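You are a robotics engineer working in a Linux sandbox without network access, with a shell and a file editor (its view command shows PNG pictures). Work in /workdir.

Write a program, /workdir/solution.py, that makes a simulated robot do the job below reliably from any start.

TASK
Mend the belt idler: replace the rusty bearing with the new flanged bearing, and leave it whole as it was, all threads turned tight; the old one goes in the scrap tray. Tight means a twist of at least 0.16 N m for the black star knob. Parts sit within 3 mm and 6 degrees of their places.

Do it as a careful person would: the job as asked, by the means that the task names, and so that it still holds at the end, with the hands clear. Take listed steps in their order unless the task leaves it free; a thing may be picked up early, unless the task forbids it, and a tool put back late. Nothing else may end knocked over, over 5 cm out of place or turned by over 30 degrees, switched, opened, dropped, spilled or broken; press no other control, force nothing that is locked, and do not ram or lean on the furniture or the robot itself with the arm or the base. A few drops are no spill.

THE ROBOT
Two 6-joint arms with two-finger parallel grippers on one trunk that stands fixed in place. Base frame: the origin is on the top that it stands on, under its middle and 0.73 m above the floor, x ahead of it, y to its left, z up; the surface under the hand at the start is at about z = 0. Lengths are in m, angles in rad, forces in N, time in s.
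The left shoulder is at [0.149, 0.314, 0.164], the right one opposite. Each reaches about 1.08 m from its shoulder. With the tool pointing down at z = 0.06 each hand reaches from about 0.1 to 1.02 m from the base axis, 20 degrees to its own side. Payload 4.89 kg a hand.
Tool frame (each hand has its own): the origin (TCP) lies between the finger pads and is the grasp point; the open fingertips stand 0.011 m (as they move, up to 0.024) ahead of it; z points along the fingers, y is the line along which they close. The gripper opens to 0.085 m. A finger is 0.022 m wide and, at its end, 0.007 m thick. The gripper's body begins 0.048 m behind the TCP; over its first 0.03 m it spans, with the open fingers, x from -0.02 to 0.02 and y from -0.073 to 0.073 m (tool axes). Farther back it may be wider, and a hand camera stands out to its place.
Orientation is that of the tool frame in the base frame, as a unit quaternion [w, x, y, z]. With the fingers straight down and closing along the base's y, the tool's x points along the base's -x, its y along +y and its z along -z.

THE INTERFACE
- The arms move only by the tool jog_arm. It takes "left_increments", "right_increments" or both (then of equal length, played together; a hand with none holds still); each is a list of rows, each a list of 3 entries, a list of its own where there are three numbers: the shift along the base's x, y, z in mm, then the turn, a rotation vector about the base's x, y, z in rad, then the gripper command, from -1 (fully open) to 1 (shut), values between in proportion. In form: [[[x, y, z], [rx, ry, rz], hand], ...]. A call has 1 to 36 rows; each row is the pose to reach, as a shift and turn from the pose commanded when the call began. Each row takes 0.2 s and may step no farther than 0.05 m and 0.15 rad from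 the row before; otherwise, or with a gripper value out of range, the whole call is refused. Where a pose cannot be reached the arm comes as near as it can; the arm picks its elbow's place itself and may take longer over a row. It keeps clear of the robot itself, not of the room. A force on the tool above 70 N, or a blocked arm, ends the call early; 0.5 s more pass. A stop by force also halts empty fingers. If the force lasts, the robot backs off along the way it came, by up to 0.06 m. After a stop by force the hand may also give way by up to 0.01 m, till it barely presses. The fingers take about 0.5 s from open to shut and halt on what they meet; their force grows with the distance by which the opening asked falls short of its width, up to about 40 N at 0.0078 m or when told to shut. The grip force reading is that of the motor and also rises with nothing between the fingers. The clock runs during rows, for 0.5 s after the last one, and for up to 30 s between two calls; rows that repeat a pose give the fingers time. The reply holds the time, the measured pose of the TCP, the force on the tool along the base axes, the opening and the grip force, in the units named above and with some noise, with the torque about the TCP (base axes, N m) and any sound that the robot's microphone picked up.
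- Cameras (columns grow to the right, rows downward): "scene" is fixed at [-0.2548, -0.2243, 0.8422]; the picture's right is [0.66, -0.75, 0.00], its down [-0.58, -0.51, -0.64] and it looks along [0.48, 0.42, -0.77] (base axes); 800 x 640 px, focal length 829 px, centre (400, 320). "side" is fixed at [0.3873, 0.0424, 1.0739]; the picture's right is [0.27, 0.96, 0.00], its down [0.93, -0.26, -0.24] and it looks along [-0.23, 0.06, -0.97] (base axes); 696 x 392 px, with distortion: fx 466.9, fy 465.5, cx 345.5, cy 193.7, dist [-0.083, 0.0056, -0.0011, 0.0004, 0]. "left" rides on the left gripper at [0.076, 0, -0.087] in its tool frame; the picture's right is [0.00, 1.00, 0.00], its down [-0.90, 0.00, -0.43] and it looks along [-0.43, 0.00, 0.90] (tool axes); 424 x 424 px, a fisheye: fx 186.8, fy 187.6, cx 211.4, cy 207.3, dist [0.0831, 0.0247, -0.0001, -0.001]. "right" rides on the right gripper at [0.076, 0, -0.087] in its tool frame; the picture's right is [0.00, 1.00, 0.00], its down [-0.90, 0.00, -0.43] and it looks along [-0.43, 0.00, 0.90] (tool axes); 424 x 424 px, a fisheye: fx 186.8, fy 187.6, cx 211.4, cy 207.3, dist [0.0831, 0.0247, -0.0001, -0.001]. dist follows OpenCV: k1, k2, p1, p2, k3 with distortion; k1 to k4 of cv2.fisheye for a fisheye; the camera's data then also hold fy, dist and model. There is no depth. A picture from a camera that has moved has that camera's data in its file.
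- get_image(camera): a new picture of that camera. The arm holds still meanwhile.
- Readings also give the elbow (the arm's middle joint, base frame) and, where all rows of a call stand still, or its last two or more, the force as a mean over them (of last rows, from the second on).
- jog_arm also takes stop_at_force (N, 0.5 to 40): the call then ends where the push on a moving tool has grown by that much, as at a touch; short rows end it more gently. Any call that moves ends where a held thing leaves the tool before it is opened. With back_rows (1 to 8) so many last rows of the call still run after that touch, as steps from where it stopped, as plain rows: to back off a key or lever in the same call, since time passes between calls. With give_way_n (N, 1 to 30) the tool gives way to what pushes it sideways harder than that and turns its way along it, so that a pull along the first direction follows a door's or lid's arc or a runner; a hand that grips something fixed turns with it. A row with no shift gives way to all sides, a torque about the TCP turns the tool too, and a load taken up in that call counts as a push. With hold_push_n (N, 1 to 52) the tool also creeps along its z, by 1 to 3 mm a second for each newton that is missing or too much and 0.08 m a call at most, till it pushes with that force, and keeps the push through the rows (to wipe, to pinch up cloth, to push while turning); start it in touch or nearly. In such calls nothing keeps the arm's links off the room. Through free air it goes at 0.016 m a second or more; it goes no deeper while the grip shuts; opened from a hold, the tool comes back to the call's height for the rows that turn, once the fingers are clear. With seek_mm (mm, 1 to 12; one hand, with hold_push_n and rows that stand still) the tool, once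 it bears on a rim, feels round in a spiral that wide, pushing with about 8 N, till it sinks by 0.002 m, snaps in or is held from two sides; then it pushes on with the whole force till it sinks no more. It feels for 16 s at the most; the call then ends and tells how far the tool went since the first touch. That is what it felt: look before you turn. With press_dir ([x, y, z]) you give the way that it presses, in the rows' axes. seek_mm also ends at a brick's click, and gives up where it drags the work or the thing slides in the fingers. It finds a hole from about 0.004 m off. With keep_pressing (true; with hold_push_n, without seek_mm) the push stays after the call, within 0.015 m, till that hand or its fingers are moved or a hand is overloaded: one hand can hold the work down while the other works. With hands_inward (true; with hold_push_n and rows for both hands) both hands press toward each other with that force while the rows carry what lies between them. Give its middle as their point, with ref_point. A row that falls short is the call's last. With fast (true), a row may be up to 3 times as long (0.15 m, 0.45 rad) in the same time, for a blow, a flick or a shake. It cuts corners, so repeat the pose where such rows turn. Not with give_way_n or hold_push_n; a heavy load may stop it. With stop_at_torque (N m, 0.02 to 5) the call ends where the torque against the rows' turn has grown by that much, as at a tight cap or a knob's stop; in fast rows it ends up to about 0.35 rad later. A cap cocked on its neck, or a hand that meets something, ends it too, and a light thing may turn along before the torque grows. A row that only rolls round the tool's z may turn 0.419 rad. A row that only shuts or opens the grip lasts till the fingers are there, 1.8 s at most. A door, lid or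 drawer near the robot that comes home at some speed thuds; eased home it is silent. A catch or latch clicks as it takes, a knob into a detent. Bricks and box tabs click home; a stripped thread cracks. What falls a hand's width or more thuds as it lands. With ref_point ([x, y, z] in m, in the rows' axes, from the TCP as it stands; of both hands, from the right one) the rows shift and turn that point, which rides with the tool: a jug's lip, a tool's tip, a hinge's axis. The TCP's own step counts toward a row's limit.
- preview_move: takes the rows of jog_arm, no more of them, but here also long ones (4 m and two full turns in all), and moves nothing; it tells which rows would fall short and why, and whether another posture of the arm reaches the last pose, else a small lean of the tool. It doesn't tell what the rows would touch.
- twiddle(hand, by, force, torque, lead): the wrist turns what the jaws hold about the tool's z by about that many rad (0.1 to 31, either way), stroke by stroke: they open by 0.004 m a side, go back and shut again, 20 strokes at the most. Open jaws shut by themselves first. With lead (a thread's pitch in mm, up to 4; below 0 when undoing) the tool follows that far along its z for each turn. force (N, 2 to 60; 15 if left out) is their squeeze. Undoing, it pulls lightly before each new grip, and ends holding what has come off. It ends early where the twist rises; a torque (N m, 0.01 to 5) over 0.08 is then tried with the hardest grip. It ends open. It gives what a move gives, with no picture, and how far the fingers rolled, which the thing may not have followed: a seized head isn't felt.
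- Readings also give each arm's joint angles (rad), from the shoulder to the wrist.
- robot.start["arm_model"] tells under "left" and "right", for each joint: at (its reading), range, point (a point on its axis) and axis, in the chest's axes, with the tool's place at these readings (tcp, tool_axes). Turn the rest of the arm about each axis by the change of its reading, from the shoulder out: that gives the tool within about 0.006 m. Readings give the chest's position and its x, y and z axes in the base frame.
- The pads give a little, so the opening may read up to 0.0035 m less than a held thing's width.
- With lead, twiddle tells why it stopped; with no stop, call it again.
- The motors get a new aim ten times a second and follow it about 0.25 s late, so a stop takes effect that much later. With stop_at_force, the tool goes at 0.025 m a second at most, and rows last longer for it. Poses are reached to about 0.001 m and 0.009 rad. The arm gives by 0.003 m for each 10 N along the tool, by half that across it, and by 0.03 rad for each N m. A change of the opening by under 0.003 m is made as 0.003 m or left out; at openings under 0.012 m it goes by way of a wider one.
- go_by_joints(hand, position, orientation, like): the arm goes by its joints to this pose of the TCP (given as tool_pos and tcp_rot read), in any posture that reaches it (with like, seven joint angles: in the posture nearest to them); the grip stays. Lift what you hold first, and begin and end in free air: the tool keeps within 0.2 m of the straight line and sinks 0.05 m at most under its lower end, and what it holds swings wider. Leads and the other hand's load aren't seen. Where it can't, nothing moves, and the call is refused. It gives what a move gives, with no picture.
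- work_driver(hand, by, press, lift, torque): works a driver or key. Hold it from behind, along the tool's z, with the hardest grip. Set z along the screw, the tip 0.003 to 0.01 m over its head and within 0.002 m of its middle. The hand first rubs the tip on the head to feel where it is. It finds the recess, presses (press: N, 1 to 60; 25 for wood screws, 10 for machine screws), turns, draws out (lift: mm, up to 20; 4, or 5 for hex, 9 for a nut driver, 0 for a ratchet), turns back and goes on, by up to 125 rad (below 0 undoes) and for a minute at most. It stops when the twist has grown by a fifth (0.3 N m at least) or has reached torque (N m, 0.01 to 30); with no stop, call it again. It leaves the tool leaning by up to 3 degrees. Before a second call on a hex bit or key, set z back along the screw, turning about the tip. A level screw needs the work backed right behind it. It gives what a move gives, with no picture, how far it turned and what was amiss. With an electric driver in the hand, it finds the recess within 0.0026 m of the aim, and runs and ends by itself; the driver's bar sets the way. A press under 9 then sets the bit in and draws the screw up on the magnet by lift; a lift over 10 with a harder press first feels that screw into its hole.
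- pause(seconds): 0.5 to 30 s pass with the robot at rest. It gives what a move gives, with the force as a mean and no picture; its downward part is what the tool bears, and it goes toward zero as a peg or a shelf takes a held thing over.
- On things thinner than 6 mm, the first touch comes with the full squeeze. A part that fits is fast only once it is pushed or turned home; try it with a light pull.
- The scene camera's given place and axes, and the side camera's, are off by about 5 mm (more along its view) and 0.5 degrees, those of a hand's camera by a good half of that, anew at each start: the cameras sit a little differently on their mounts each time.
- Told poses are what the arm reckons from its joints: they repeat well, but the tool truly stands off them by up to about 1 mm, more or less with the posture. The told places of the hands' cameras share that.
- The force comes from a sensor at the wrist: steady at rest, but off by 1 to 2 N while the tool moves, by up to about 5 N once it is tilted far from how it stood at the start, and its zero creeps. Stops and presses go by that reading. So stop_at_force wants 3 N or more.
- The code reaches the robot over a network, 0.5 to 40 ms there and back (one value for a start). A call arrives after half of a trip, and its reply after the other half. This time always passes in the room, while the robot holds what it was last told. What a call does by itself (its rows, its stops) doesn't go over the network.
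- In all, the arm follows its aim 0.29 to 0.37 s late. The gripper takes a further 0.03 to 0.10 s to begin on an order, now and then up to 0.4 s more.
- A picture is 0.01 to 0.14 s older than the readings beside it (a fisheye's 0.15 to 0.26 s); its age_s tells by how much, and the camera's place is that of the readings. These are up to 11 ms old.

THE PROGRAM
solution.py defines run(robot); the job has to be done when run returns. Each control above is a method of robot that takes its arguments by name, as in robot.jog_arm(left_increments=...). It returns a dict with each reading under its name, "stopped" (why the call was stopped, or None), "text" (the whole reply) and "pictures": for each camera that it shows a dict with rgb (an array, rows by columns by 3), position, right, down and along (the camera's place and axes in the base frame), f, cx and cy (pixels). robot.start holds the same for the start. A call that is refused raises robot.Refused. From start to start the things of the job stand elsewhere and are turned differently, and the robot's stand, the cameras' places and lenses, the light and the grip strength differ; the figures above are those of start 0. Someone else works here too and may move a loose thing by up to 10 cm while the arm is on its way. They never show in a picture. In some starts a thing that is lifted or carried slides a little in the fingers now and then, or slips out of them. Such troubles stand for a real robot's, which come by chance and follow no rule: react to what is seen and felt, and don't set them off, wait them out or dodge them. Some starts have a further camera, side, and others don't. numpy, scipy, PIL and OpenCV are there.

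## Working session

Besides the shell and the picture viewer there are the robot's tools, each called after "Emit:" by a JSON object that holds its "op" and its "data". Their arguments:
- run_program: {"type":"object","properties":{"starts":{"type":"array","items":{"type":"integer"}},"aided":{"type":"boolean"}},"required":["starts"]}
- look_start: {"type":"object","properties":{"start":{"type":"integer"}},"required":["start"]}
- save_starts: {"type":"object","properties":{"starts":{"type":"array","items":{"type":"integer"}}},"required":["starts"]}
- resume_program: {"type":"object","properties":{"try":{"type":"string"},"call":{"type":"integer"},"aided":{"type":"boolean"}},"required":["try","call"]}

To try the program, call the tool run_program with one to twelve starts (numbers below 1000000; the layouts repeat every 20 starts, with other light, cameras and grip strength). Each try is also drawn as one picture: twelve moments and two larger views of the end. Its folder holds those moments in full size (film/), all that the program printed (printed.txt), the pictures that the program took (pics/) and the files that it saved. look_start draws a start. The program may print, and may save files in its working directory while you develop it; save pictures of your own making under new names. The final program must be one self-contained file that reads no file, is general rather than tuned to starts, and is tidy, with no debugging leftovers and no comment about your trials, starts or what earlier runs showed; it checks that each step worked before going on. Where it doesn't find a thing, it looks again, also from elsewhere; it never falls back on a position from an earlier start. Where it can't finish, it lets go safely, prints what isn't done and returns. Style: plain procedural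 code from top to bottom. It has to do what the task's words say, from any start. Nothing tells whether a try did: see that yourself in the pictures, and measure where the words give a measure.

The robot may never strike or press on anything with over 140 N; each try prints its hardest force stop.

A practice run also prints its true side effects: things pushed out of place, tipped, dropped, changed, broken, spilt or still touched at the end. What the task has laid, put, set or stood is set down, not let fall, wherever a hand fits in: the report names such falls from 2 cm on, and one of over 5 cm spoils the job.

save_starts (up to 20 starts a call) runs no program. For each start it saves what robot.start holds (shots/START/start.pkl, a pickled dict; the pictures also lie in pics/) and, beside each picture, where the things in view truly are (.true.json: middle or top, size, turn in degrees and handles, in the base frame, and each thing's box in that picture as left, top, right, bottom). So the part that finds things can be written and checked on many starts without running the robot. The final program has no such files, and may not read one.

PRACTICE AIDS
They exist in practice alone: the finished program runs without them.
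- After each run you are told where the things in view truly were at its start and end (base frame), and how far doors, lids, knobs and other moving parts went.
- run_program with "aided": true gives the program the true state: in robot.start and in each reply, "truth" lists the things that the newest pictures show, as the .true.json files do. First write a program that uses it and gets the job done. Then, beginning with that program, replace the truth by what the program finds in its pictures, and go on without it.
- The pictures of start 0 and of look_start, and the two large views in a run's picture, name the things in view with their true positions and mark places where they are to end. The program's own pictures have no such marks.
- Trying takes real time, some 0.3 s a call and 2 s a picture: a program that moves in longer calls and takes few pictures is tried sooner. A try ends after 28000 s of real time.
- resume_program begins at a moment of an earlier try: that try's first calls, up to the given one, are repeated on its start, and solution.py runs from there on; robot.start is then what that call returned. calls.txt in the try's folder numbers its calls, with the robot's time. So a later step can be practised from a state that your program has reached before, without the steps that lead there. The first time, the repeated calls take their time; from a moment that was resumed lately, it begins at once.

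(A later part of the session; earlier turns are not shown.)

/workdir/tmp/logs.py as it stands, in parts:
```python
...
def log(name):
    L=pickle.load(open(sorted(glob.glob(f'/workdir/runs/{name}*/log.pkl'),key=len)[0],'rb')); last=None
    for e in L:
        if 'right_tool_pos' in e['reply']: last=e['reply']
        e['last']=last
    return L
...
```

```bash
cd /workdir && ls runs | tail -12 && ls runs/016_start44 && grep -n -B6 -A4 "held up on its way" runs/016_start44/dev.txt runs/016_start60/dev.txt | cut -c1-260; cat tmp/ana.py; cat tmp/logs.py
```

```text
015_start68
015_start70
015_start73
015_start76
016_start40
016_start41
016_start44
016_start46
016_start47
016_start50
016_start60
016_start68
__pycache__
calls.txt
dev.txt
film
film.png
log.pkl
pics
printed.txt
prog.py
solution.py
runs/016_start44/dev.txt-23-grip thrust collar #66 t317 [133.6, 114.4, 134.0, 3.67, -0.0] F [0.0, -0.2, 1.5] gap 0.0288 
runs/016_start44/dev.txt-24-drawn #67 t319 [133.8, 114.3, 163.8, 3.67, -0.0] F [0.4, -0.2, -1.1] gap 0.0288 
runs/016_start44/dev.txt-25-lifted #68 t321 [133.7, 114.2, 200.2, 3.67, -0.0] F [0.5, -0.5, -0.8] gap 0.0288 
runs/016_start44/dev.txt-26-  choose [0.26, 0.02, 0.026, 3.665, 0.0] 0.032
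runs/016_start44/dev.txt-27-held up #70 t323 [253.6, 25.4, 199.9, 3.67, -0.0] F [0.3, 0.3, 0.1] gap 0.0 stopped in row 6 the held thing left the tool;
runs/016_start44/dev.txt-28-stopped in row 6 (right hand): the held thing left the tool; the commanded pose is now the measured one
runs/016_start44/dev.txt:29:Setback: the hand was held up on its way; trying again.
runs/016_start44/dev.txt-30-setback #70 t323 [253.6, 25.4, 199.9, 3.67, -0.0] F [0.3, 0.3, 0.1] gap 0.0 stopped in row 6 the held thing left the tool;
runs/016_start44/dev.txt-31-Setback: the thrust collar has slipped out of the fingers; trying again.
runs/016_start44/dev.txt-32-setback #72 t324 [253.7, 25.3, 199.8, 3.67, 0.0] F [0.0, 0.4, 0.0] gap 0.0448 
runs/016_start44/dev.txt-33-  stand [0.25 0.03 0.  ] 2 [0.151 0.086 0.034 u1.99 t90 s0.09] [0.159 0.144 0.040 u0.43 t90 s0.09] [0.352 0.011 0.015 u0.02 t90 s0.09] [0.351 0.083 0.015 u3.15 t90 s0.09]
--
runs/016_start60/dev.txt-30-grip upper bearing #79 t328 [234.1, 115.1, 121.2, 3.67, 0.0] F [0.2, -0.1, -0.3] gap 0.0423 
runs/016_start60/dev.txt-31-drawn #80 t331 [234.0, 115.1, 171.2, 3.67, 0.0] F [0.0, -0.1, -1.6] gap 0.0423 
runs/016_start60/dev.txt-32-lifted #81 t333 [233.9, 114.8, 200.4, 3.67, 0.0] F [-0.6, -0.4, -1.2] gap 0.0423 
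runs/016_start60/dev.txt-33-  choose [0.36, 0.22, 0.034, 3.665, 0.0] 0.029
runs/016_start60/dev.txt-34-held up #85 t339 [359.3, 219.2, 59.3, 3.66, -0.0] F [0.1, 0.0, -0.5] gap 0.0 stopped in row 11 the held thing left the tool
runs/016_start60/dev.txt-35-stopped in row 11 (right hand): the held thing left the tool; the commanded pose is now the measured one
runs/016_start60/dev.txt:36:Setback: the hand was held up on its way; trying again.
runs/016_start60/dev.txt-37-setback #85 t339 [359.3, 219.2, 59.3, 3.66, -0.0] F [0.1, 0.0, -0.5] gap 0.0 stopped in row 11 the held thing left the tool
runs/016_start60/dev.txt-38-Setback: the upper bearing has slipped out of the fingers; trying again.
runs/016_start60/dev.txt-39-setback #87 t340 [359.3, 219.3, 59.4, 3.66, -0.0] F [0.1, -0.1, -0.2] gap 0.0585 
runs/016_start60/dev.txt-40-  stand [0.36 0.22 0.  ] 2 [0.360 0.220 0.010 u0.30 t0 s0.84] [0.360 0.220 0.010 u0.30 t0 s0.84] [0.360 0.220 0.010 u0.30 t0 s0.84] [0.360 0.220 0.010 u0.65 t0 s0.84]
import sys;sys.path.insert(0,'/workdir/tmp')
from logs import *
from scipy.spatial.transform import Rotation
def label(truth,prev):
    out={}
    B=[t for t in truth if t['name']=='flanged bearing']
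    for t in truth:
        n={'black star knob':'knob','thrust collar':'collar','idler drum':'drum','brass spacer':'spacer','rusty bearing':'rusty','idler leaflet':'leaf'}.get(t['name'])
        if t['name']=='scrap tray' and 'centre' in t: n='tray'
        if t['name']=='flanged bearing':
            if 'new' in prev and 'upper' in prev:
                n=min(('new','upper'),key=lambda k:np.linalg.norm(np.subtract(prev[k]['centre'],t['centre']))+abs(prev[k]['tilt']-t['tilt'])/200)
            else: n='upper' if t['tilt']>90 else 'new'
        if n: out[n]=t
    return out
def ana(name,verbose=False):
    L=log(name); prev={}; rel={}
    for e in L:
        r=e['reply']; last=e['last']
        if not r.get('truth') or e['call']=='preview_move': continue
        T=label(r['truth'],prev); p=np.array(last['right_tool_pos']); w,x,y,z=last['right_tcp_rot']; R=Rotation.from_quat([x,y,z,w]); gap=last['right_finger_gap']
        wh='>'.join(e['where'].split('>')[2:-1])
        for n,t in T.items():
            c=np.array(t['centre']); d=R.inv().apply(c-p)*1000
            inhand=np.linalg.norm(d)<45 and abs(d[1])<8 and last['right_grip_force']>10 and abs(gap-min(t['size'][:2]))<.008 and gap>.01
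            if inhand:
                if n in rel and (np.linalg.norm(d-rel[n][0])>1.8 or abs(t['tilt']-rel[n][1])>1.5):
                    print(f"  #{e['n']} {n} SLID rel {np.round(rel[n][0],1)}->{np.round(d,1)} tilt {rel[n][1]}->{t['tilt']} z {p[2]:.3f} {wh}"); rel[n]=(d,t['tilt'])
                rel.setdefault(n,(d,t['tilt']))
            else:
                was=rel.pop(n,None)
                if n in prev and was is None and (np.linalg.norm(c-prev[n]['centre'])>.004 or abs(t['tilt']-prev[n]['tilt'])>3) and 'twiddle' not in e['call']:
                    print(f"  #{e['n']} {n} MOVED {prev[n]['centre']} {prev[n]['yaw']}->{t['centre']} {t['yaw']} tilt {t['tilt']} tcp {np.round(p,3)} {wh}")
                elif was is not None and 'let_go' not in wh and 'twiddle' not in e['call']:
                    print(f"  #{e['n']} {n} LEFT HAND at {t['centre']} tilt {t['tilt']} tcp {np.round(p,3)} {wh}")
        if 'left the tool' in (r.get('stopped') or ''): print(f"  #{e['n']} left the tool, tcp {np.round(p,3)} {wh}")
        prev.update(T)
    print('  end:',{n:(t['centre'],t['tilt']) for n,t in prev.items() if n in('spacer','rusty','tray')})
if __name__=='__main__':
    import glob,os
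    for a in sys.argv[1:]:
        for d in sorted(glob.glob(f'/workdir/runs/{a}*')):
            print(os.path.basename(d)); ana(os.path.basename(d))
import pickle,numpy as np,cv2,glob
def log(name):
    L=pickle.load(open(sorted(glob.glob(f'/workdir/runs/{name}*/log.pkl'),key=len)[0],'rb')); last=None
    for e in L:
        if 'right_tool_pos' in e['reply']: last=e['reply']
        e['last']=last
    return L
def pics(L,c='right'): return [(e['n'],e['reply']['pictures'][c],e) for e in L if c in e['reply'].get('pictures',{})]
def sheet(items,out,cols=6,sc=1.0,crop=None,gamma=.75):
    ims=[]
    for tag,im in items:
        im=im[:,:,::-1] if im.ndim==3 else cv2.cvtColor(im,cv2.COLOR_GRAY2BGR)
        if crop: im=im[crop[1]:crop[3],crop[0]:crop[2]]
        im=cv2.resize(np.ascontiguousarray(im),None,fx=sc,fy=sc,interpolation=cv2.INTER_CUBIC if sc>1 else cv2.INTER_AREA)
        im=(255*(np.clip(im,0,255)/255)**gamma).astype('uint8'); cv2.putText(im,str(tag),(3,12),0,0.42,(0,255,255),1); ims.append(im)
    H=max(i.shape[0] for i in ims);W=max(i.shape[1] for i in ims);rows=(len(ims)+cols-1)//cols
    S=np.zeros((rows*H,cols*W,3),'uint8')
    for k,im in enumerate(ims): S[k//cols*H:k//cols*H+im.shape[0],k%cols*W:k%cols*W+im.shape[1]]=im
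    cv2.imwrite(out,S)
```

```bash
cd /workdir && export OMP_NUM_THREADS=1; python tmp/ana.py 016 2>&1 | cut -c1-220 | head -80
```

```text
016_start40
  #142 rusty LEFT HAND at [0.235, 0.115, 0.048] tilt 0 tcp [0.233 0.119 0.089] take>draw_off>feel_to
  #142 left the tool, tcp [0.233 0.119 0.089] take>draw_off>feel_to
  #186 rusty SLID rel [-3.7  0.9 12.5]->[-3.4  0.5 14.4] tilt 0->1 z 0.200 put_in_tray>travel
  #211 new SLID rel [-4.9  0.  16. ]->[-5.2  1.1 16.1] tilt 0->3 z 0.142 slide_on>feel_to
  #212 new SLID rel [-5.2  1.1 16.1]->[-5.1  0.8 16.3] tilt 3->1 z 0.122 slide_on
  end: {'rusty': ([0.16, -0.082, 0.014], 0), 'tray': ([0.159, -0.082, 0.015], 0), 'spacer': ([0.235, 0.115, 0.073], 0)}
016_start41
  #232 new MOVED [0.188, -0.117, 0.01] 76.0->[0.185, 0.015, 0.048] 65.0 tilt 0 tcp [0.239 0.26  0.034] take
  #232 rusty MOVED [0.185, 0.015, 0.048] -90.0->[0.354, -0.19, 0.014] -119.0 tilt 0 tcp [0.239 0.26  0.034] take
  end: {'rusty': ([0.354, -0.19, 0.014], 0), 'tray': ([0.353, -0.188, 0.015], 0), 'spacer': ([0.185, 0.015, 0.073], 0)}
016_start44
  #70 collar LEFT HAND at [0.291, -0.177, 0.006] tilt 0 tcp [0.254 0.025 0.2  ] put_aside>set_down>travel
  #70 left the tool, tcp [0.254 0.025 0.2  ] put_aside>set_down>travel
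  #326 new MOVED [0.224, 0.248, 0.01] -19.0->[0.135, 0.115, 0.048] -29.0 tilt 0 tcp [ 0.44  -0.14   0.033] take
  #326 rusty MOVED [0.135, 0.115, 0.048] -90.0->[0.175, -0.116, 0.014] -172.0 tilt 0 tcp [ 0.44  -0.14   0.033] take
  end: {'tray': ([0.176, -0.114, 0.015], 0), 'rusty': ([0.175, -0.116, 0.014], 0), 'spacer': ([0.135, 0.115, 0.073], 0)}
016_start46
  #230 new MOVED [0.293, -0.066, 0.01] -62.0->[0.285, 0.065, 0.048] -76.0 tilt 0 tcp [0.419 0.24  0.034] take
  #275 knob LEFT HAND at [0.156, 0.131, 0.014] tilt 57 tcp [0.16  0.139 0.114] take
  #275 left the tool, tcp [0.16  0.139 0.114] take
  #333 knob SLID rel [-4.1  0.  19. ]->[-4.1 -0.2 19.2] tilt 55->0 z 0.200 put_aside>set_down>travel
  end: {'tray': ([0.157, -0.08, 0.015], 0), 'rusty': ([0.154, -0.084, 0.014], 0), 'spacer': ([0.285, 0.065, 0.073], 0)}
016_start47
  #184 spacer MOVED [0.22, 0.02, 0.015] -165.0->[0.161, 0.044, 0.015] -164.0 tilt 0 tcp [0.221 0.019 0.072] take>approach_standing>travel>feel_to
  end: {'rusty': ([0.278, -0.199, 0.014], 0), 'tray': ([0.279, -0.197, 0.015], 0), 'spacer': ([0.235, 0.115, 0.073], 0)}
016_start50
  #105 drum SLID rel [ 1.   0.3 19.8]->[ 0.8  0.4 22.5] tilt 0->0 z 0.200 put_aside>set_down>travel
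  #275 knob SLID rel [ 0.9  0.  16.5]->[ 0.9  0.  17.1] tilt 2->0 z 0.157 screw_on>feel_to
  end: {'rusty': ([0.22, -0.126, 0.014], 0), 'tray': ([0.219, -0.121, 0.015], 0), 'spacer': ([0.185, 0.065, 0.073], 0)}
016_start60
  #85 upper LEFT HAND at [0.361, 0.22, 0.01] tilt 180 tcp [0.359 0.219 0.059] put_aside>set_down>travel>feel_to
  #85 left the tool, tcp [0.359 0.219 0.059] put_aside>set_down>travel>feel_to
  #155 drum SLID rel [ 0.7 -0.2 19.5]->[ 0.2  0.3 25.8] tilt 0->1 z 0.110 put_aside>set_down>travel
  #274 upper LEFT HAND at [0.339, 0.34, 0.01] tilt 180 tcp [0.338 0.341 0.095] take
  #274 left the tool, tcp [0.338 0.341 0.095] take
  #316 upper MOVED [0.339, 0.34, 0.01] -91.0->[0.391, 0.339, 0.01] -92.0 tilt 180 tcp [0.338 0.34  0.074] take>approach_standing>travel>feel_to
  end: {'rusty': ([0.156, -0.083, 0.014], 0), 'tray': ([0.159, -0.082, 0.015], 0), 'spacer': ([0.235, 0.115, 0.073], 0)}
016_start68
  end: {'tray': ([0.388, -0.209, 0.015], 0), 'rusty': ([0.388, -0.212, 0.014], 0), 'spacer': ([0.235, 0.115, 0.073], 0)}
```

```bash
cd /workdir && sed -n 30,62p runs/016_start44/dev.txt | cut -c1-250; echo; grep -n -A32 "slipped" runs/016_start46/dev.txt | cut -c1-250
```

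```text
setback #70 t323 [253.6, 25.4, 199.9, 3.67, -0.0] F [0.3, 0.3, 0.1] gap 0.0 stopped in row 6 the held thing left the tool;
Setback: the thrust collar has slipped out of the fingers; trying again.
setback #72 t324 [253.7, 25.3, 199.8, 3.67, 0.0] F [0.0, 0.4, 0.0] gap 0.0448 
  stand [0.25 0.03 0.  ] 2 [0.151 0.086 0.034 u1.99 t90 s0.09] [0.159 0.144 0.040 u0.43 t90 s0.09] [0.352 0.011 0.015 u0.02 t90 s0.09] [0.351 0.083 0.015 u3.15 t90 s0.09]
  stand [0.28 0.   0.  ] 1 [0.406 -0.097 0.014 u0.59 t90 s0.11] [0.165 0.116 0.028 u0.03 t90 s0.10] [0.170 -0.029 0.015 u2.39 t90 s0.09] [0.157 -0.126 0.018 u2.68 t90 s0.08]
  stand [0.08 0.   0.  ] 1 [-0.041 -0.069 0.014 u2.41 t90 s0.20] [0.064 -0.044 0.014 u-0.08 t90 s0.20] [0.063 -0.064 0.014 u-0.07 t90 s0.20] [0.062 -0.071 0.014 u-0.08 t90 s0.16]
  inspect 0
  inspect 0
  stand [0.28 0.2  0.  ] 1 [0.342 0.083 0.015 u0.29 t90 s0.13] [0.342 0.129 0.016 u0.37 t90 s0.12] [0.248 0.234 0.020 u2.67 t90 s0.10] [0.182 0.119 0.020 u2.63 t90 s0.10]
  stand [ 0.28 -0.2   0.  ] 1 [0.292 -0.178 0.006 u-0.32 t0 s0.78] [0.290 -0.173 0.014 u1.79 t90 s0.29] [0.183 -0.201 0.018 u2.11 t90 s0.11] [0.245 -0.139 0.017 u0.31 t90 s0.10]
  inspect 4 [0.291 -0.178 0.006 u-0.11 t0 s0.73] [0.290 -0.175 0.014 u2.01 t90 s0.17]
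  choose [0.291, -0.178, 0.026, 2.618, 0.0] 0.031
  see thrust collar [ 0.4 -0.3  0. ] 0.0 0.73
grip thrust collar #163 t409 [291.7, -177.7, 25.7, 2.62, -0.0] F [0.7, 0.2, 0.3] gap 0.0292 
lifted #164 t413 [291.8, -178.1, 200.0, 2.62, -0.0] F [-0.2, 0.4, -0.9] gap 0.0292 
  choose [0.34, -0.14, 0.026, 3.142, 0.0] 0.027
set thrust collar -0.3 #169 t424 [340.3, -140.3, 25.7, 3.14, 0.0] F [0.0, 0.1, 1.1] gap 0.0292 stopped in row 13 the force on the tool change
  stands [ 0.2 -0.8  0. ] 0.72
  choose [0.135, 0.114, 0.122, 3.142, 0.0] 0.077
  see upper bearing [-0.8  0.1  0. ] 0.0 0.52
grip upper bearing #180 t439 [134.7, 114.9, 121.4, 3.14, 0.0] F [-0.3, 0.1, 0.8] gap 0.0424 
drawn #181 t442 [134.6, 114.7, 171.5, 3.14, 0.0] F [0.3, 0.1, -1.4] gap 0.0424 
lifted #182 t444 [134.6, 114.5, 199.9, 3.14, 0.0] F [0.8, -0.1, -1.2] gap 0.0424 
  choose [0.44, -0.14, 0.034, 2.618, 0.0] 0.014
set upper bearing -0.2 #188 t458 [440.0, -140.1, 33.3, 2.62, 0.0] F [0.1, 0.1, 0.9] gap 0.0424 stopped in row 14 the force on the tool change
  stands [-0.7 -0.8  0. ] 0.79
  choose [0.135, 0.114, 0.092, 2.618, 0.0] 0.051
  see drum [ 0.7 -0.6  0. ] 0.0 0.41
grip drum #200 t478 [134.8, 114.9, 92.3, 2.62, 0.0] F [0.2, 0.2, 0.1] gap 0.056 
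drawn #201 t482 [135.1, 114.7, 181.6, 2.62, -0.0] F [0.1, 0.1, -3.0] gap 0.056 
lifted #202 t484 [135.1, 114.6, 200.2, 2.62, -0.01] F [0.2, 0.3, -2.3] gap 0.056 
  choose [0.38, -0.24, 0.044, 2.618, 0.0] 0.038
set drum 0.8 #207 t496 [379.6, -239.8, 44.8, 2.62, -0.01] F [0.0, -0.1, -1.8] gap 0.056 stopped in row 13 the force on the tool change

115:Setback: the star knob has slipped out of the fingers; trying again.
116-setback #276 t639 [159.9, 139.1, 114.2, 3.46, -0.0] F [-0.8, -0.3, 0.3] gap 0.0464 
117-  stand [0.16 0.14 0.  ] 2 [0.155 0.130 0.014 u-0.14 t55 s0.38] [0.163 0.130 0.011 u-0.08 t0 s0.18] [0.160 0.131 0.014 u3.26 t55 s0.18] [0.150 0.130 0.011 u0.49 t0 s0.15]
118-  inspect 4 [0.155 0.131 0.014 u-0.09 t55 s0.41] [0.166 0.129 0.011 u0.02 t0 s0.13] [0.154 0.132 0.012 u-0.06 t180 s0.08] [0.156 0.128 0.015 u-0.08 t90 s0.07]
119-  choose [0.159, 0.13, 0.033, 3.052, 0.0] 0.021
120-  regrip [0.155 0.131 0.014 u-0.09 t55 s0.41] swing 0.96 width 0.03
121-grip star knob #318 t704 [159.1, 130.6, 33.0, 3.05, -0.0] F [-0.9, 0.2, 0.9] gap 0.0343 
122-lifted #319 t708 [158.7, 130.0, 199.7, 3.05, 0.0] F [-0.3, 0.1, 0.0] gap 0.0343 
123-  choose [0.391, -0.211, 0.025, 2.356, 0.96] 0.034
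124-set star knob 0.1 #336 t720 [390.8, -210.3, 25.5, 2.36, 0.96] F [-0.4, 3.7, 2.7] gap 0.0343 stopped in row 12 the force on the tool change
125-  stands [ 0.2 -1.2  0. ] 0.64
126-  inspect 4 [0.400 -0.220 0.011 u0.30 t0 s0.59] [0.393 -0.213 0.014 u5.54 t55 s0.17] [0.400 -0.220 0.012 u0.59 t180 s0.12] [0.402 -0.226 0.015 u4.93 t90 s0.06]
127-  choose [0.4, -0.22, 0.029, -1.272, 0.0] 0.061
128-  see star knob [-0.4 -0.1  0. ] 0.32 0.65
129-grip star knob #375 t778 [400.1, -220.1, 29.0, -1.27, -0.0] F [-1.5, 0.3, 1.0] gap 0.0299 
130-lifted #376 t781 [400.0, -219.8, 200.1, -1.27, -0.0] F [-0.6, 0.2, 0.1] gap 0.0299 
131-  choose [0.285, 0.064, 0.15, 0.785, 0.0] 0.094
132-over axle #379 t787 [284.8, 63.7, 177.1, 0.79, 0.0] F [-0.4, 0.1, 0.7] gap 0.0299 
133-on tip #381 t790 [285.0, 64.8, 157.3, 0.79, 0.0] F [-1.2, 0.5, 1.0] gap 0.0299 stopped in row 12 the force on the tool change
134-started #382 t793 [285.0, 64.8, 156.8, -1.6, 0.0] F [-1.5, 2.5, 5.0] gap 0.0299 
135-pulled #383 t794 [285.0, 64.8, 156.8, -1.6, 0.0] F [-0.7, 0.3, 0.8] gap 0.0299 stopped in row 5 the force on the tool changed
136-screw #385 t857 [285.2, 64.9, 154.0, -1.78, 0.0] F [-0.4, 0.2, 1.0] gap 0.0449 
137-screw #386 t920 [284.8, 65.1, 151.9, -1.78, -0.0] F [-0.5, 0.0, 1.0] gap 0.0449 
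138-screw #387 t955 [285.0, 65.0, 149.8, 0.78, -0.02] F [-0.7, 0.0, 0.8] gap 0.0449 the twist at the the torque asked for
139-  choose [0.285, 0.064, 0.175, 0.781, 0.0] 0.131
140-  seat star knob felt 0.3 seen 0.0 0.58
141-The idler is mended, and the rusty bearing is in the scrap tray.
```

Emit:
{"op": "run_program", "data": {"starts": [104,116,118,119,102,103,105,109,112,113,114,117], "aided": true}}

```text
start 104: the program ran to its end; ended at 939 s after 367 calls; force stops 0; side effects: none; picture: runs/017_start104/film.png
truly, at the start (base frame, m): flanged bearing middle [0.224, 0.248, 0.01], turned -19.0 degrees; idler drum middle [0.135, 0.115, 0.073], turned -90.0 degrees; flanged bearing middle [0.135, 0.115, 0.098], turned -90.0 degrees; thrust collar middle [0.135, 0.115, 0.114], turned -90.0 degrees; black star knob middle [0.135, 0.115, 0.132], turned -90.0 degrees; rusty bearing middle [0.135, 0.115, 0.048], turned -90.0 degrees; scrap tray top [0.177, -0.113, 0.004], turned -66.0 degrees; idler leaflet middle [0.443, 0.165, 0.133], turned -90.0 degrees
truly, at the end (base frame, m): flanged bearing middle [0.135, 0.115, 0.048], turned -19.0 degrees; idler drum middle [0.135, 0.115, 0.073], turned -106.0 degrees; flanged bearing middle [0.135, 0.115, 0.098], turned -99.0 degrees; thrust collar middle [0.135, 0.115, 0.114], turned -90.0 degrees; black star knob middle [0.135, 0.115, 0.132], turned 14.0 degrees; rusty bearing middle [0.178, -0.114, 0.014], turned 30.0 degrees; scrap tray top [0.177, -0.113, 0.004], turned -66.0 degrees; idler leaflet middle [0.443, 0.165, 0.133], turned -90.0 degrees; scrap tray middle [0.177, -0.113, 0.015], turned -66.0 degrees
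Setback: the spacer has slipped out of the fingers; trying again.
Setback: the upper bearing has slipped out of the fingers; trying again.
The idler is mended, and the rusty bearing is in the scrap tray.

start 116: the program ran to its end; ended at 1089 s after 474 calls; force stops 0; side effects: none; picture: runs/017_start116/film.png
truly, at the start (base frame, m): flanged bearing middle [0.016, -0.123, 0.01], turned 57.0 degrees; idler drum middle [0.235, 0.015, 0.073], turned -90.0 degrees; flanged bearing middle [0.235, 0.015, 0.098], turned -90.0 degrees; thrust collar middle [0.235, 0.015, 0.114], turned -90.0 degrees; black star knob middle [0.235, 0.015, 0.132], turned -90.0 degrees; scrap tray top [0.248, -0.347, 0.004], turned -71.0 degrees; idler leaflet middle [0.454, 0.124, 0.133], turned -93.0 degrees; carton leaflet middle [0.836, 0.185, 0.133], turned 90.0 degrees
truly, at the end (base frame, m): flanged bearing middle [0.235, 0.015, 0.048], turned 88.0 degrees; idler drum middle [0.235, 0.015, 0.073], turned -90.0 degrees; flanged bearing middle [0.235, 0.015, 0.098], turned -91.0 degrees; thrust collar middle [0.235, 0.015, 0.114], turned -90.0 degrees; black star knob middle [0.235, 0.015, 0.132], turned -31.0 degrees; rusty bearing middle [0.245, -0.35, 0.014], turned 135.0 degrees; scrap tray top [0.248, -0.347, 0.004], turned -71.0 degrees; idler leaflet middle [0.454, 0.124, 0.133], turned -93.0 degrees
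Setback: the new bearing is not where it was; trying again.
Setback: the hand was held up on its way; trying again.
Setback: the new bearing has slipped out of the fingers; trying again.
The idler is mended, and the rusty bearing is in the scrap tray.

start 118: the program ran to its end; ended at 849 s after 295 calls; force stops 0; side effects: none; picture: runs/017_start118/film.png
truly, at the start (base frame, m): flanged bearing middle [0.12, 0.148, 0.01], turned 115.0 degrees; idler drum middle [0.235, 0.115, 0.073], turned -90.0 degrees; flanged bearing middle [0.235, 0.115, 0.098], turned -90.0 degrees; thrust collar middle [0.235, 0.115, 0.114], turned -90.0 degrees; black star knob middle [0.235, 0.115, 0.132], turned -90.0 degrees; rusty bearing middle [0.235, 0.115, 0.048], turned -90.0 degrees; scrap tray top [0.148, -0.046, 0.004], turned 7.0 degrees; idler leaflet middle [0.511, 0.035, 0.133], turned -103.0 degrees; scrap tray middle [0.148, -0.046, 0.015], turned 7.0 degrees
truly, at the end (base frame, m): flanged bearing middle [0.235, 0.115, 0.048], turned 119.0 degrees; idler drum middle [0.235, 0.115, 0.073], turned -90.0 degrees; flanged bearing middle [0.235, 0.115, 0.098], turned -90.0 degrees; thrust collar middle [0.235, 0.115, 0.114], turned -90.0 degrees; black star knob middle [0.235, 0.115, 0.132], turned 15.0 degrees; rusty bearing middle [0.146, -0.046, 0.014], turned -90.0 degrees; scrap tray top [0.148, -0.046, 0.004], turned 7.0 degrees; scrap tray middle [0.148, -0.046, 0.015], turned 7.0 degrees; idler leaflet middle [0.511, 0.035, 0.133], turned -103.0 degrees
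The idler is mended, and the rusty bearing is in the scrap tray.

start 119: the program ran to its end; ended at 876 s after 295 calls; force stops 0; side effects: none; picture: runs/017_start119/film.png
truly, at the start (base frame, m): flanged bearing middle [0.239, 0.035, 0.01], turned 138.0 degrees; idler drum middle [0.135, 0.065, 0.073], turned -90.0 degrees; flanged bearing middle [0.135, 0.065, 0.098], turned -90.0 degrees; thrust collar middle [0.135, 0.065, 0.114], turned -90.0 degrees; black star knob middle [0.135, 0.065, 0.132], turned -90.0 degrees; scrap tray top [0.218, -0.167, 0.004], turned -81.0 degrees; idler leaflet middle [0.455, 0.159, 0.133], turned -85.0 degrees; carton leaflet middle [0.736, 0.235, 0.133], turned 90.0 degrees; scrap tray middle [0.218, -0.167, 0.015], turned -81.0 degrees
truly, at the end (base frame, m): flanged bearing middle [0.135, 0.065, 0.048], turned 136.0 degrees; idler drum middle [0.135, 0.065, 0.073], turned -141.0 degrees; flanged bearing middle [0.135, 0.065, 0.098], turned -105.0 degrees; thrust collar middle [0.135, 0.065, 0.114], turned -90.0 degrees; black star knob middle [0.135, 0.065, 0.132], turned 30.0 degrees; rusty bearing middle [0.215, -0.17, 0.014], turned -179.0 degrees; scrap tray top [0.218, -0.167, 0.004], turned -81.0 degrees; scrap tray middle [0.218, -0.167, 0.015], turned -81.0 degrees; idler leaflet middle [0.455, 0.159, 0.133], turned -85.0 degrees
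The idler is mended, and the rusty bearing is in the scrap tray.

start 102: the program ran to its end; ended at 832 s after 292 calls; force stops 0; side effects: none; picture: runs/017_start102/film.png
truly, at the start (base frame, m): flanged bearing middle [0.317, 0.059, 0.01], turned 16.0 degrees; idler drum middle [0.235, 0.115, 0.073], turned -90.0 degrees; flanged bearing middle [0.235, 0.115, 0.098], turned -90.0 degrees; thrust collar middle [0.235, 0.115, 0.114], turned -90.0 degrees; black star knob middle [0.235, 0.115, 0.132], turned -90.0 degrees; rusty bearing middle [0.235, 0.115, 0.048], turned -90.0 degrees; scrap tray top [0.282, -0.143, 0.004], turned 11.0 degrees; idler leaflet middle [0.584, 0.078, 0.133], turned -88.0 degrees; carton leaflet middle [0.836, 0.285, 0.133], turned 90.0 degrees; scrap tray middle [0.282, -0.143, 0.015], turned 11.0 degrees
truly, at the end (base frame, m): flanged bearing middle [0.235, 0.115, 0.048], turned -1.0 degrees; idler drum middle [0.235, 0.115, 0.073], turned -90.0 degrees; flanged bearing middle [0.235, 0.115, 0.098], turned -89.0 degrees; thrust collar middle [0.235, 0.115, 0.114], turned -90.0 degrees; black star knob middle [0.235, 0.115, 0.132], turned 44.0 degrees; rusty bearing middle [0.284, -0.144, 0.014], turned 165.0 degrees; scrap tray top [0.282, -0.143, 0.004], turned 11.0 degrees; scrap tray middle [0.282, -0.143, 0.015], turned 11.0 degrees; idler leaflet middle [0.584, 0.078, 0.133], turned -88.0 degrees
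The idler is mended, and the rusty bearing is in the scrap tray.

start 103: the program ran to its end; ended at 846 s after 302 calls; force stops 0; side effects: none; picture: runs/017_start103/film.png
truly, at the start (base frame, m): flanged bearing middle [0.322, -0.016, 0.01], turned 101.0 degrees; idler drum middle [0.285, 0.065, 0.073], turned -90.0 degrees; flanged bearing middle [0.285, 0.065, 0.098], turned -90.0 degrees; thrust collar middle [0.285, 0.065, 0.114], turned -90.0 degrees; black star knob middle [0.285, 0.065, 0.132], turned -90.0 degrees; scrap tray top [0.295, -0.244, 0.004], turned -109.0 degrees; idler leaflet middle [0.595, 0.012, 0.133], turned -100.0 degrees; scrap tray middle [0.295, -0.244, 0.015], turned -109.0 degrees
truly, at the end (base frame, m): flanged bearing middle [0.285, 0.065, 0.048], turned 84.0 degrees; idler drum middle [0.285, 0.065, 0.073], turned -97.0 degrees; flanged bearing middle [0.285, 0.065, 0.098], turned -91.0 degrees; thrust collar middle [0.285, 0.065, 0.114], turned -90.0 degrees; black star knob middle [0.285, 0.065, 0.132], turned 104.0 degrees; rusty bearing middle [0.295, -0.246, 0.014], turned -150.0 degrees; scrap tray top [0.295, -0.244, 0.004], turned -109.0 degrees; idler leaflet middle [0.595, 0.012, 0.133], turned -100.0 degrees; scrap tray middle [0.295, -0.244, 0.015], turned -109.0 degrees
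The idler is mended, and the rusty bearing is in the scrap tray.

start 105: the program ran to its end; ended at 884 s after 294 calls; force stops 0; side effects: none; picture: runs/017_start105/film.png
truly, at the start (base frame, m): flanged bearing middle [0.256, -0.023, 0.01], turned -19.0 degrees; idler drum middle [0.235, 0.115, 0.073], turned -90.0 degrees; flanged bearing middle [0.235, 0.115, 0.098], turned -90.0 degrees; thrust collar middle [0.235, 0.115, 0.114], turned -90.0 degrees; black star knob middle [0.235, 0.115, 0.132], turned -90.0 degrees; scrap tray top [0.237, -0.191, 0.004], turned 167.0 degrees; idler leaflet middle [0.474, 0.157, 0.133], turned -73.0 degrees
truly, at the end (base frame, m): flanged bearing middle [0.235, 0.115, 0.048], turned -32.0 degrees; idler drum middle [0.235, 0.115, 0.073], turned -89.0 degrees; flanged bearing middle [0.235, 0.115, 0.098], turned 180.0 degrees; thrust collar middle [0.235, 0.115, 0.114], turned -105.0 degrees; black star knob middle [0.235, 0.115, 0.132], turned 105.0 degrees; rusty bearing middle [0.236, -0.194, 0.014], turned -165.0 degrees; scrap tray top [0.237, -0.191, 0.004], turned 167.0 degrees; idler leaflet middle [0.474, 0.157, 0.133], turned -73.0 degrees; scrap tray middle [0.237, -0.191, 0.015], turned 167.0 degrees
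The idler is mended, and the rusty bearing is in the scrap tray.

start 109: the program ran to its end; ended at 889 s after 331 calls; force stops 0; side effects: none; picture: runs/017_start109/film.png
truly, at the start (base frame, m): flanged bearing middle [0.132, 0.165, 0.01], turned -144.0 degrees; idler drum middle [0.235, 0.115, 0.073], turned -90.0 degrees; flanged bearing middle [0.235, 0.115, 0.098], turned -90.0 degrees; thrust collar middle [0.235, 0.115, 0.114], turned -90.0 degrees; black star knob middle [0.235, 0.115, 0.132], turned -90.0 degrees; rusty bearing middle [0.235, 0.115, 0.048], turned -90.0 degrees; scrap tray top [0.32, -0.246, 0.004], turned -109.0 degrees; idler leaflet middle [0.515, 0.175, 0.133], turned -99.0 degrees; carton leaflet middle [0.836, 0.285, 0.133], turned 90.0 degrees; scrap tray middle [0.32, -0.246, 0.015], turned -109.0 degrees
truly, at the end (base frame, m): flanged bearing middle [0.235, 0.115, 0.048], turned -150.0 degrees; idler drum middle [0.235, 0.115, 0.073], turned -96.0 degrees; flanged bearing middle [0.235, 0.115, 0.098], turned -89.0 degrees; thrust collar middle [0.235, 0.115, 0.114], turned -90.0 degrees; black star knob middle [0.235, 0.115, 0.132], turned -46.0 degrees; rusty bearing middle [0.322, -0.25, 0.014], turned -105.0 degrees; scrap tray top [0.32, -0.246, 0.004], turned -109.0 degrees; idler leaflet middle [0.515, 0.175, 0.133], turned -99.0 degrees
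Setback: the new bearing is not where it was; trying again.
The idler is mended, and the rusty bearing is in the scrap tray.

start 112: the program ran to its end; ended at 919 s after 357 calls; force stops 0; side effects: none; picture: runs/017_start112/film.png
truly, at the start (base frame, m): flanged bearing middle [0.283, 0.008, 0.01], turned 45.0 degrees; idler drum middle [0.235, 0.115, 0.073], turned -90.0 degrees; flanged bearing middle [0.235, 0.115, 0.098], turned -90.0 degrees; thrust collar middle [0.235, 0.115, 0.114], turned -90.0 degrees; black star knob middle [0.235, 0.115, 0.132], turned -90.0 degrees; rusty bearing middle [0.235, 0.115, 0.048], turned -90.0 degrees; scrap tray top [0.174, -0.164, 0.004], turned -62.0 degrees; idler leaflet middle [0.504, 0.074, 0.133], turned -96.0 degrees; carton leaflet middle [0.836, 0.285, 0.133], turned 90.0 degrees
truly, at the end (base frame, m): flanged bearing middle [0.235, 0.115, 0.048], turned 32.0 degrees; idler drum middle [0.235, 0.115, 0.073], turned -125.0 degrees; flanged bearing middle [0.235, 0.115, 0.098], turned -90.0 degrees; thrust collar middle [0.235, 0.115, 0.114], turned -101.0 degrees; black star knob middle [0.235, 0.115, 0.132], turned 164.0 degrees; rusty bearing middle [0.175, -0.166, 0.014], turned 120.0 degrees; scrap tray top [0.174, -0.164, 0.004], turned -62.0 degrees; idler leaflet middle [0.504, 0.074, 0.133], turned -96.0 degrees; scrap tray middle [0.174, -0.164, 0.015], turned -62.0 degrees
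Setback: the thrust collar is not where it was; trying again.
The idler is mended, and the rusty bearing is in the scrap tray.

start 113: the program ran to its end; ended at 885 s after 331 calls; force stops 0; side effects: none; picture: runs/017_start113/film.png
truly, at the start (base frame, m): flanged bearing middle [0.284, -0.006, 0.01], turned -147.0 degrees; idler drum middle [0.235, 0.115, 0.073], turned -90.0 degrees; flanged bearing middle [0.235, 0.115, 0.098], turned -90.0 degrees; thrust collar middle [0.235, 0.115, 0.114], turned -90.0 degrees; black star knob middle [0.235, 0.115, 0.132], turned -90.0 degrees; rusty bearing middle [0.235, 0.115, 0.048], turned -90.0 degrees; scrap tray top [0.281, -0.206, 0.004], turned -106.0 degrees; idler leaflet middle [0.54, 0.129, 0.133], turned -94.0 degrees; carton leaflet middle [0.836, 0.285, 0.133], turned 90.0 degrees; scrap tray middle [0.281, -0.206, 0.015], turned -106.0 degrees
truly, at the end (base frame, m): flanged bearing middle [0.235, 0.115, 0.048], turned -148.0 degrees; idler drum middle [0.235, 0.115, 0.073], turned -90.0 degrees; flanged bearing middle [0.235, 0.115, 0.098], turned -90.0 degrees; thrust collar middle [0.235, 0.115, 0.114], turned -90.0 degrees; black star knob middle [0.235, 0.115, 0.132], turned 44.0 degrees; rusty bearing middle [0.28, -0.21, 0.014], turned -150.0 degrees; scrap tray top [0.281, -0.206, 0.004], turned -106.0 degrees; idler leaflet middle [0.54, 0.129, 0.133], turned -94.0 degrees
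Setback: the drum has slipped out of the fingers; trying again.
The idler is mended, and the rusty bearing is in the scrap tray.

start 114: the program ran to its end; ended at 902 s after 342 calls; force stops 0; side effects: none; picture: runs/017_start114/film.png
truly, at the start (base frame, m): flanged bearing middle [0.254, -0.034, 0.01], turned 91.0 degrees; idler drum middle [0.235, 0.115, 0.073], turned -90.0 degrees; flanged bearing middle [0.235, 0.115, 0.098], turned -90.0 degrees; thrust collar middle [0.235, 0.115, 0.114], turned -90.0 degrees; black star knob middle [0.235, 0.115, 0.132], turned -90.0 degrees; rusty bearing middle [0.235, 0.115, 0.048], turned -90.0 degrees; scrap tray top [0.194, -0.241, 0.004], turned -61.0 degrees; idler leaflet middle [0.573, 0.246, 0.133], turned -82.0 degrees
truly, at the end (base frame, m): flanged bearing middle [0.235, 0.115, 0.048], turned 91.0 degrees; idler drum middle [0.235, 0.115, 0.073], turned -89.0 degrees; flanged bearing middle [0.235, 0.115, 0.098], turned -89.0 degrees; thrust collar middle [0.235, 0.115, 0.114], turned -89.0 degrees; black star knob middle [0.235, 0.115, 0.132], turned 13.0 degrees; rusty bearing middle [0.196, -0.241, 0.014], turned -180.0 degrees; scrap tray top [0.194, -0.241, 0.004], turned -61.0 degrees; idler leaflet middle [0.573, 0.246, 0.133], turned -82.0 degrees
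Setback: the new bearing is not where it was; trying again.
The idler is mended, and the rusty bearing is in the scrap tray.

start 117: the program ran to its end; ended at 822 s after 286 calls; force stops 0; side effects: none; picture: runs/017_start117/film.png
truly, at the start (base frame, m): flanged bearing middle [0.169, -0.093, 0.01], turned 56.0 degrees; idler drum middle [0.235, 0.115, 0.073], turned -90.0 degrees; flanged bearing middle [0.235, 0.115, 0.098], turned -90.0 degrees; thrust collar middle [0.235, 0.115, 0.114], turned -90.0 degrees; black star knob middle [0.235, 0.115, 0.132], turned -90.0 degrees; rusty bearing middle [0.235, 0.115, 0.048], turned -90.0 degrees; scrap tray top [0.325, -0.227, 0.004], turned -114.0 degrees; idler leaflet middle [0.561, 0.219, 0.133], turned -95.0 degrees; scrap tray middle [0.325, -0.227, 0.015], turned -114.0 degrees
truly, at the end (base frame, m): flanged bearing middle [0.235, 0.115, 0.048], turned 58.0 degrees; idler drum middle [0.235, 0.115, 0.073], turned -89.0 degrees; flanged bearing middle [0.235, 0.115, 0.098], turned -90.0 degrees; thrust collar middle [0.235, 0.115, 0.114], turned -90.0 degrees; black star knob middle [0.235, 0.115, 0.132], turned -46.0 degrees; rusty bearing middle [0.325, -0.234, 0.014], turned -60.0 degrees; scrap tray top [0.325, -0.227, 0.004], turned -114.0 degrees; idler leaflet middle [0.561, 0.219, 0.133], turned -95.0 degrees
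The idler is mended, and the rusty bearing is in the scrap tray.
```

```bash
cd /workdir && export OMP_NUM_THREADS=1; cat > tmp/endchk.py <<'E'
import sys;sys.path.insert(0,'/workdir/tmp')
from logs import *
import os,re
for a in sys.argv[1:]:
    for d in sorted(glob.glob(f'/workdir/runs/{a}*')):
        n=os.path.basename(d); L=log(n); last={}
        for e in L:
            for t in e['reply'].get('truth') or []:
                if 'centre' not in t: continue
                k=t['name']
                if k=='flanged bearing': k+=' low' if abs(t['centre'][2]-.048)<.02 else ' up' if t['centre'][2]>.08 else ' tbl'
                last[k]=(e['n'],t)
        ax=np.array(last['idler drum'][1]['centre'][:2])
        s=[]
        for k,z,tl in (('flanged bearing low',.048,0),('brass spacer',.073,None),('idler drum',.073,None),('flanged bearing up',.098,180),('thrust collar',.114,None),('black star knob',.132,0)):
            m,t=last[k]; ok=np.linalg.norm(np.array(t['centre'])-[*ax,z])<.0015 and (tl is None or abs(t['tilt']-tl)<3)
            s.append('ok' if ok and t['tilt']==(tl or 0) else f"{'ok' if ok else 'BAD'}:{k}@{m} {t['centre']} t{t['tilt']}")
        t=last['rusty bearing'][1]
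        F=max(np.linalg.norm(e['reply']['right_contact_force']) for e in L if 'right_contact_force' in e['reply'])
        print(n,*s,'rusty z',t['centre'][2],'t',t['tilt'],'maxF',round(F,1))
E
python tmp/endchk.py 016 017; python tmp/ana.py 017 2>&1 | grep -v "end:" | cut -c1-200; grep -h "seat " runs/01[67]*/dev.txt | awk '{n=$2; v=$(NF-1); s=$NF; f=$(NF-3); if(!(n in mn)||v<mn[n])mn[n]=v; if(!(n in mx)||v>mx[n])mx[n]=v; if(!(n in ms)||s<ms[n])ms[n]=s; if(!(n in fx)||f>fx[n])fx[n]=f; if(!(n in fn)||f<fn[n])fn[n]=f} END{for(n in mn)print n,"seen",mn[n],mx[n],"minscore",ms[n],"felt",fn[n],fx[n]}'
```

```text
016_start40 ok ok ok ok ok ok rusty z 0.014 t 0 maxF 10.8
016_start41 ok ok ok ok ok ok rusty z 0.014 t 0 maxF 7.2
016_start44 ok ok ok ok ok ok rusty z 0.014 t 0 maxF 4.5
016_start46 ok ok ok ok ok ok rusty z 0.014 t 0 maxF 6.9
016_start47 ok ok ok ok ok ok rusty z 0.014 t 0 maxF 5.5
016_start50 ok ok ok ok ok ok rusty z 0.014 t 0 maxF 6.6
016_start60 ok ok ok ok ok ok rusty z 0.014 t 0 maxF 5.5
016_start68 ok ok ok ok ok ok rusty z 0.014 t 0 maxF 3.7
017_start102 ok ok ok ok ok ok rusty z 0.014 t 0 maxF 6.4
017_start103 ok ok ok ok ok ok rusty z 0.014 t 0 maxF 8.5
017_start104 ok ok ok ok ok ok rusty z 0.014 t 0 maxF 5.9
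017_start105 ok ok ok ok ok ok rusty z 0.014 t 0 maxF 8.2
017_start109 ok ok ok ok ok ok rusty z 0.014 t 0 maxF 7.6
017_start112 ok ok ok ok ok ok rusty z 0.014 t 0 maxF 4.9
017_start113 ok ok ok ok ok ok rusty z 0.014 t 0 maxF 7.5
017_start114 ok ok ok ok ok ok rusty z 0.014 t 0 maxF 5.6
017_start116 ok ok ok ok ok ok rusty z 0.014 t 0 maxF 6.2
017_start117 ok ok ok ok ok ok rusty z 0.014 t 0 maxF 4.0
017_start118 ok ok ok ok ok ok rusty z 0.014 t 0 maxF 7.5
017_start119 ok ok ok ok ok ok rusty z 0.014 t 0 maxF 5.6
017_start102
  #231 new MOVED [0.317, 0.059, 0.01] 16.0->[0.235, 0.115, 0.048] -1.0 tilt 0 tcp [0.36  0.161 0.034] take
  #231 upper SLID rel [-1.  -0.3 23.6]->[ 1.2 -0.1 24.1] tilt 180->180 z 0.034 take
  #231 rusty MOVED [0.235, 0.115, 0.048] -90.0->[0.284, -0.144, 0.014] 165.0 tilt 0 tcp [0.36  0.161 0.034] take
017_start103
  #239 new MOVED [0.322, -0.016, 0.01] 101.0->[0.285, 0.065, 0.048] 88.0 tilt 0 tcp [0.16  0.141 0.034] take
  #244 rusty MOVED [0.285, 0.065, 0.048] -90.0->[0.295, -0.246, 0.014] -150.0 tilt 0 tcp [0.286 0.065 0.182] slide_on>over_axle
017_start104
  #121 spacer LEFT HAND at [0.135, 0.115, 0.073] tilt 0 tcp [0.135 0.115 0.17 ] take>draw_off>feel_to
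  #121 left the tool, tcp [0.135 0.115 0.17 ] take>draw_off>feel_to
  #237 drum SLID rel [ 0.6  0.6 19.1]->[ 0.4  0.1 23.5] tilt 0->0 z 0.201 take
  #262 upper LEFT HAND at [0.355, -0.141, 0.01] tilt 180 tcp [ 0.36  -0.14   0.095] take
  #262 left the tool, tcp [ 0.36  -0.14   0.095] take
017_start105
  #231 new MOVED [0.256, -0.023, 0.01] -19.0->[0.235, 0.115, 0.048] -32.0 tilt 0 tcp [0.299 0.42  0.034] take
  #236 rusty MOVED [0.235, 0.115, 0.048] -90.0->[0.236, -0.194, 0.014] -165.0 tilt 0 tcp [0.235 0.116 0.182] slide_on>over_axle
017_start109
  #159 new MOVED [0.132, 0.165, 0.01] -144.0->[0.091, 0.217, 0.01] -145.0 tilt 0 tcp [0.127 0.165 0.066] take>approach_standing>travel>feel_to
017_start112
  #273 collar MOVED [0.3, -0.1, 0.006] -105.0->[0.272, -0.028, 0.006] -99.0 tilt 0 tcp [ 0.301 -0.1    0.066] take>approach_standing>travel>feel_to
017_start113
  #273 new MOVED [0.284, -0.006, 0.01] -147.0->[0.235, 0.115, 0.048] -148.0 tilt 0 tcp [0.36  0.28  0.034] take
  #273 upper SLID rel [-0.7  0.2 23.6]->[ 1.1 -0.1 23.5] tilt 180->180 z 0.034 take
  #273 rusty MOVED [0.235, 0.115, 0.048] -90.0->[0.28, -0.21, 0.014] -150.0 tilt 0 tcp [0.36  0.28  0.034] take
017_start114
  #152 rusty SLID rel [-4.7 -0.4 15.1]->[-6.5  0.4 17.8] tilt 0->0 z 0.200 put_in_tray>travel
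  #168 new MOVED [0.254, -0.034, 0.01] 91.0->[0.196, 0.001, 0.01] 92.0 tilt 0 tcp [ 0.25  -0.032  0.066] take>approach_standing>travel>feel_to
  #329 knob SLID rel [-2.3 -0.1 16.9]->[-2.   0.5 17. ] tilt 2->0 z 0.157 screw_on>feel_to
017_start116
  #166 new MOVED [0.016, -0.123, 0.01] 57.0->[0.096, -0.163, 0.01] 63.0 tilt 0 tcp [ 0.018 -0.127  0.066] take>approach_standing>travel>feel_to
  #216 left the tool, tcp [ 0.149 -0.09   0.2  ] slide_on>over_axle>travel
  #262 new SLID rel [-5.5  0.8 15.9]->[ 2.3 -0.3 19.2] tilt 0->90 z 0.199 put_aside>set_down>travel
  #304 new SLID rel [ 3.1 -1.3 11.9]->[ 3.5 -0.4 11.6] tilt 90->1 z 0.201 put_aside>set_down>travel
  #390 drum SLID rel [ 1.   0.8 18.9]->[ 1.   0.5 21.7] tilt 0->1 z 0.200 slide_on>over_axle>travel
  #462 collar SLID rel [ 1.2  0.2 43.6]->[-0.5 -0.7 43.2] tilt 0->0 z 0.157 screw_on
  #462 knob SLID rel [ 0.8  0.3 17.3]->[-0.5 -0.8 18.2] tilt 0->0 z 0.157 screw_on
017_start117
  #210 drum SLID rel [-1.8  0.3 19.2]->[-1.8  0.1 18.6] tilt 0->2 z 0.093 slide_on>feel_to
017_start118
  #234 new MOVED [0.12, 0.148, 0.01] 115.0->[0.235, 0.115, 0.048] 119.0 tilt 0 tcp [0.359 0.3   0.033] take
  #234 rusty MOVED [0.235, 0.115, 0.048] -90.0->[0.146, -0.046, 0.014] -90.0 tilt 0 tcp [0.359 0.3   0.033] take
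017_start119
  #233 new MOVED [0.239, 0.035, 0.01] 138.0->[0.135, 0.065, 0.048] 148.0 tilt 0 tcp [ 0.36  -0.16   0.033] take
  #233 upper SLID rel [-0.4  1.2 23.5]->[ 0.9 -0.1 23.4] tilt 180->180 z 0.033 take
  #233 rusty MOVED [0.135, 0.065, 0.048] -90.0->[0.215, -0.17, 0.014] -179.0 tilt 0 tcp [ 0.36  -0.16   0.033] take
  #283 knob SLID rel [ 1.4 -0.4 16.9]->[-0.4 -0.4 18. ] tilt 0->0 z 0.157 screw_on
star seen -0.5 0.8 minscore 0.46 felt -0.1 1.0
spacer seen -3.0 0.3 minscore 0.25 felt -0.5 0.8
drum seen -2.8 0.8 minscore 0.46 felt -0.7 3.3
new seen -1.8 2.3 minscore 0.31 felt -0.7 0.6
thrust seen -1.5 1.3 minscore 0.47 felt -0.1 1.1
upper seen -2.3 1.5 minscore 0.4 felt -0.6 1.1
```

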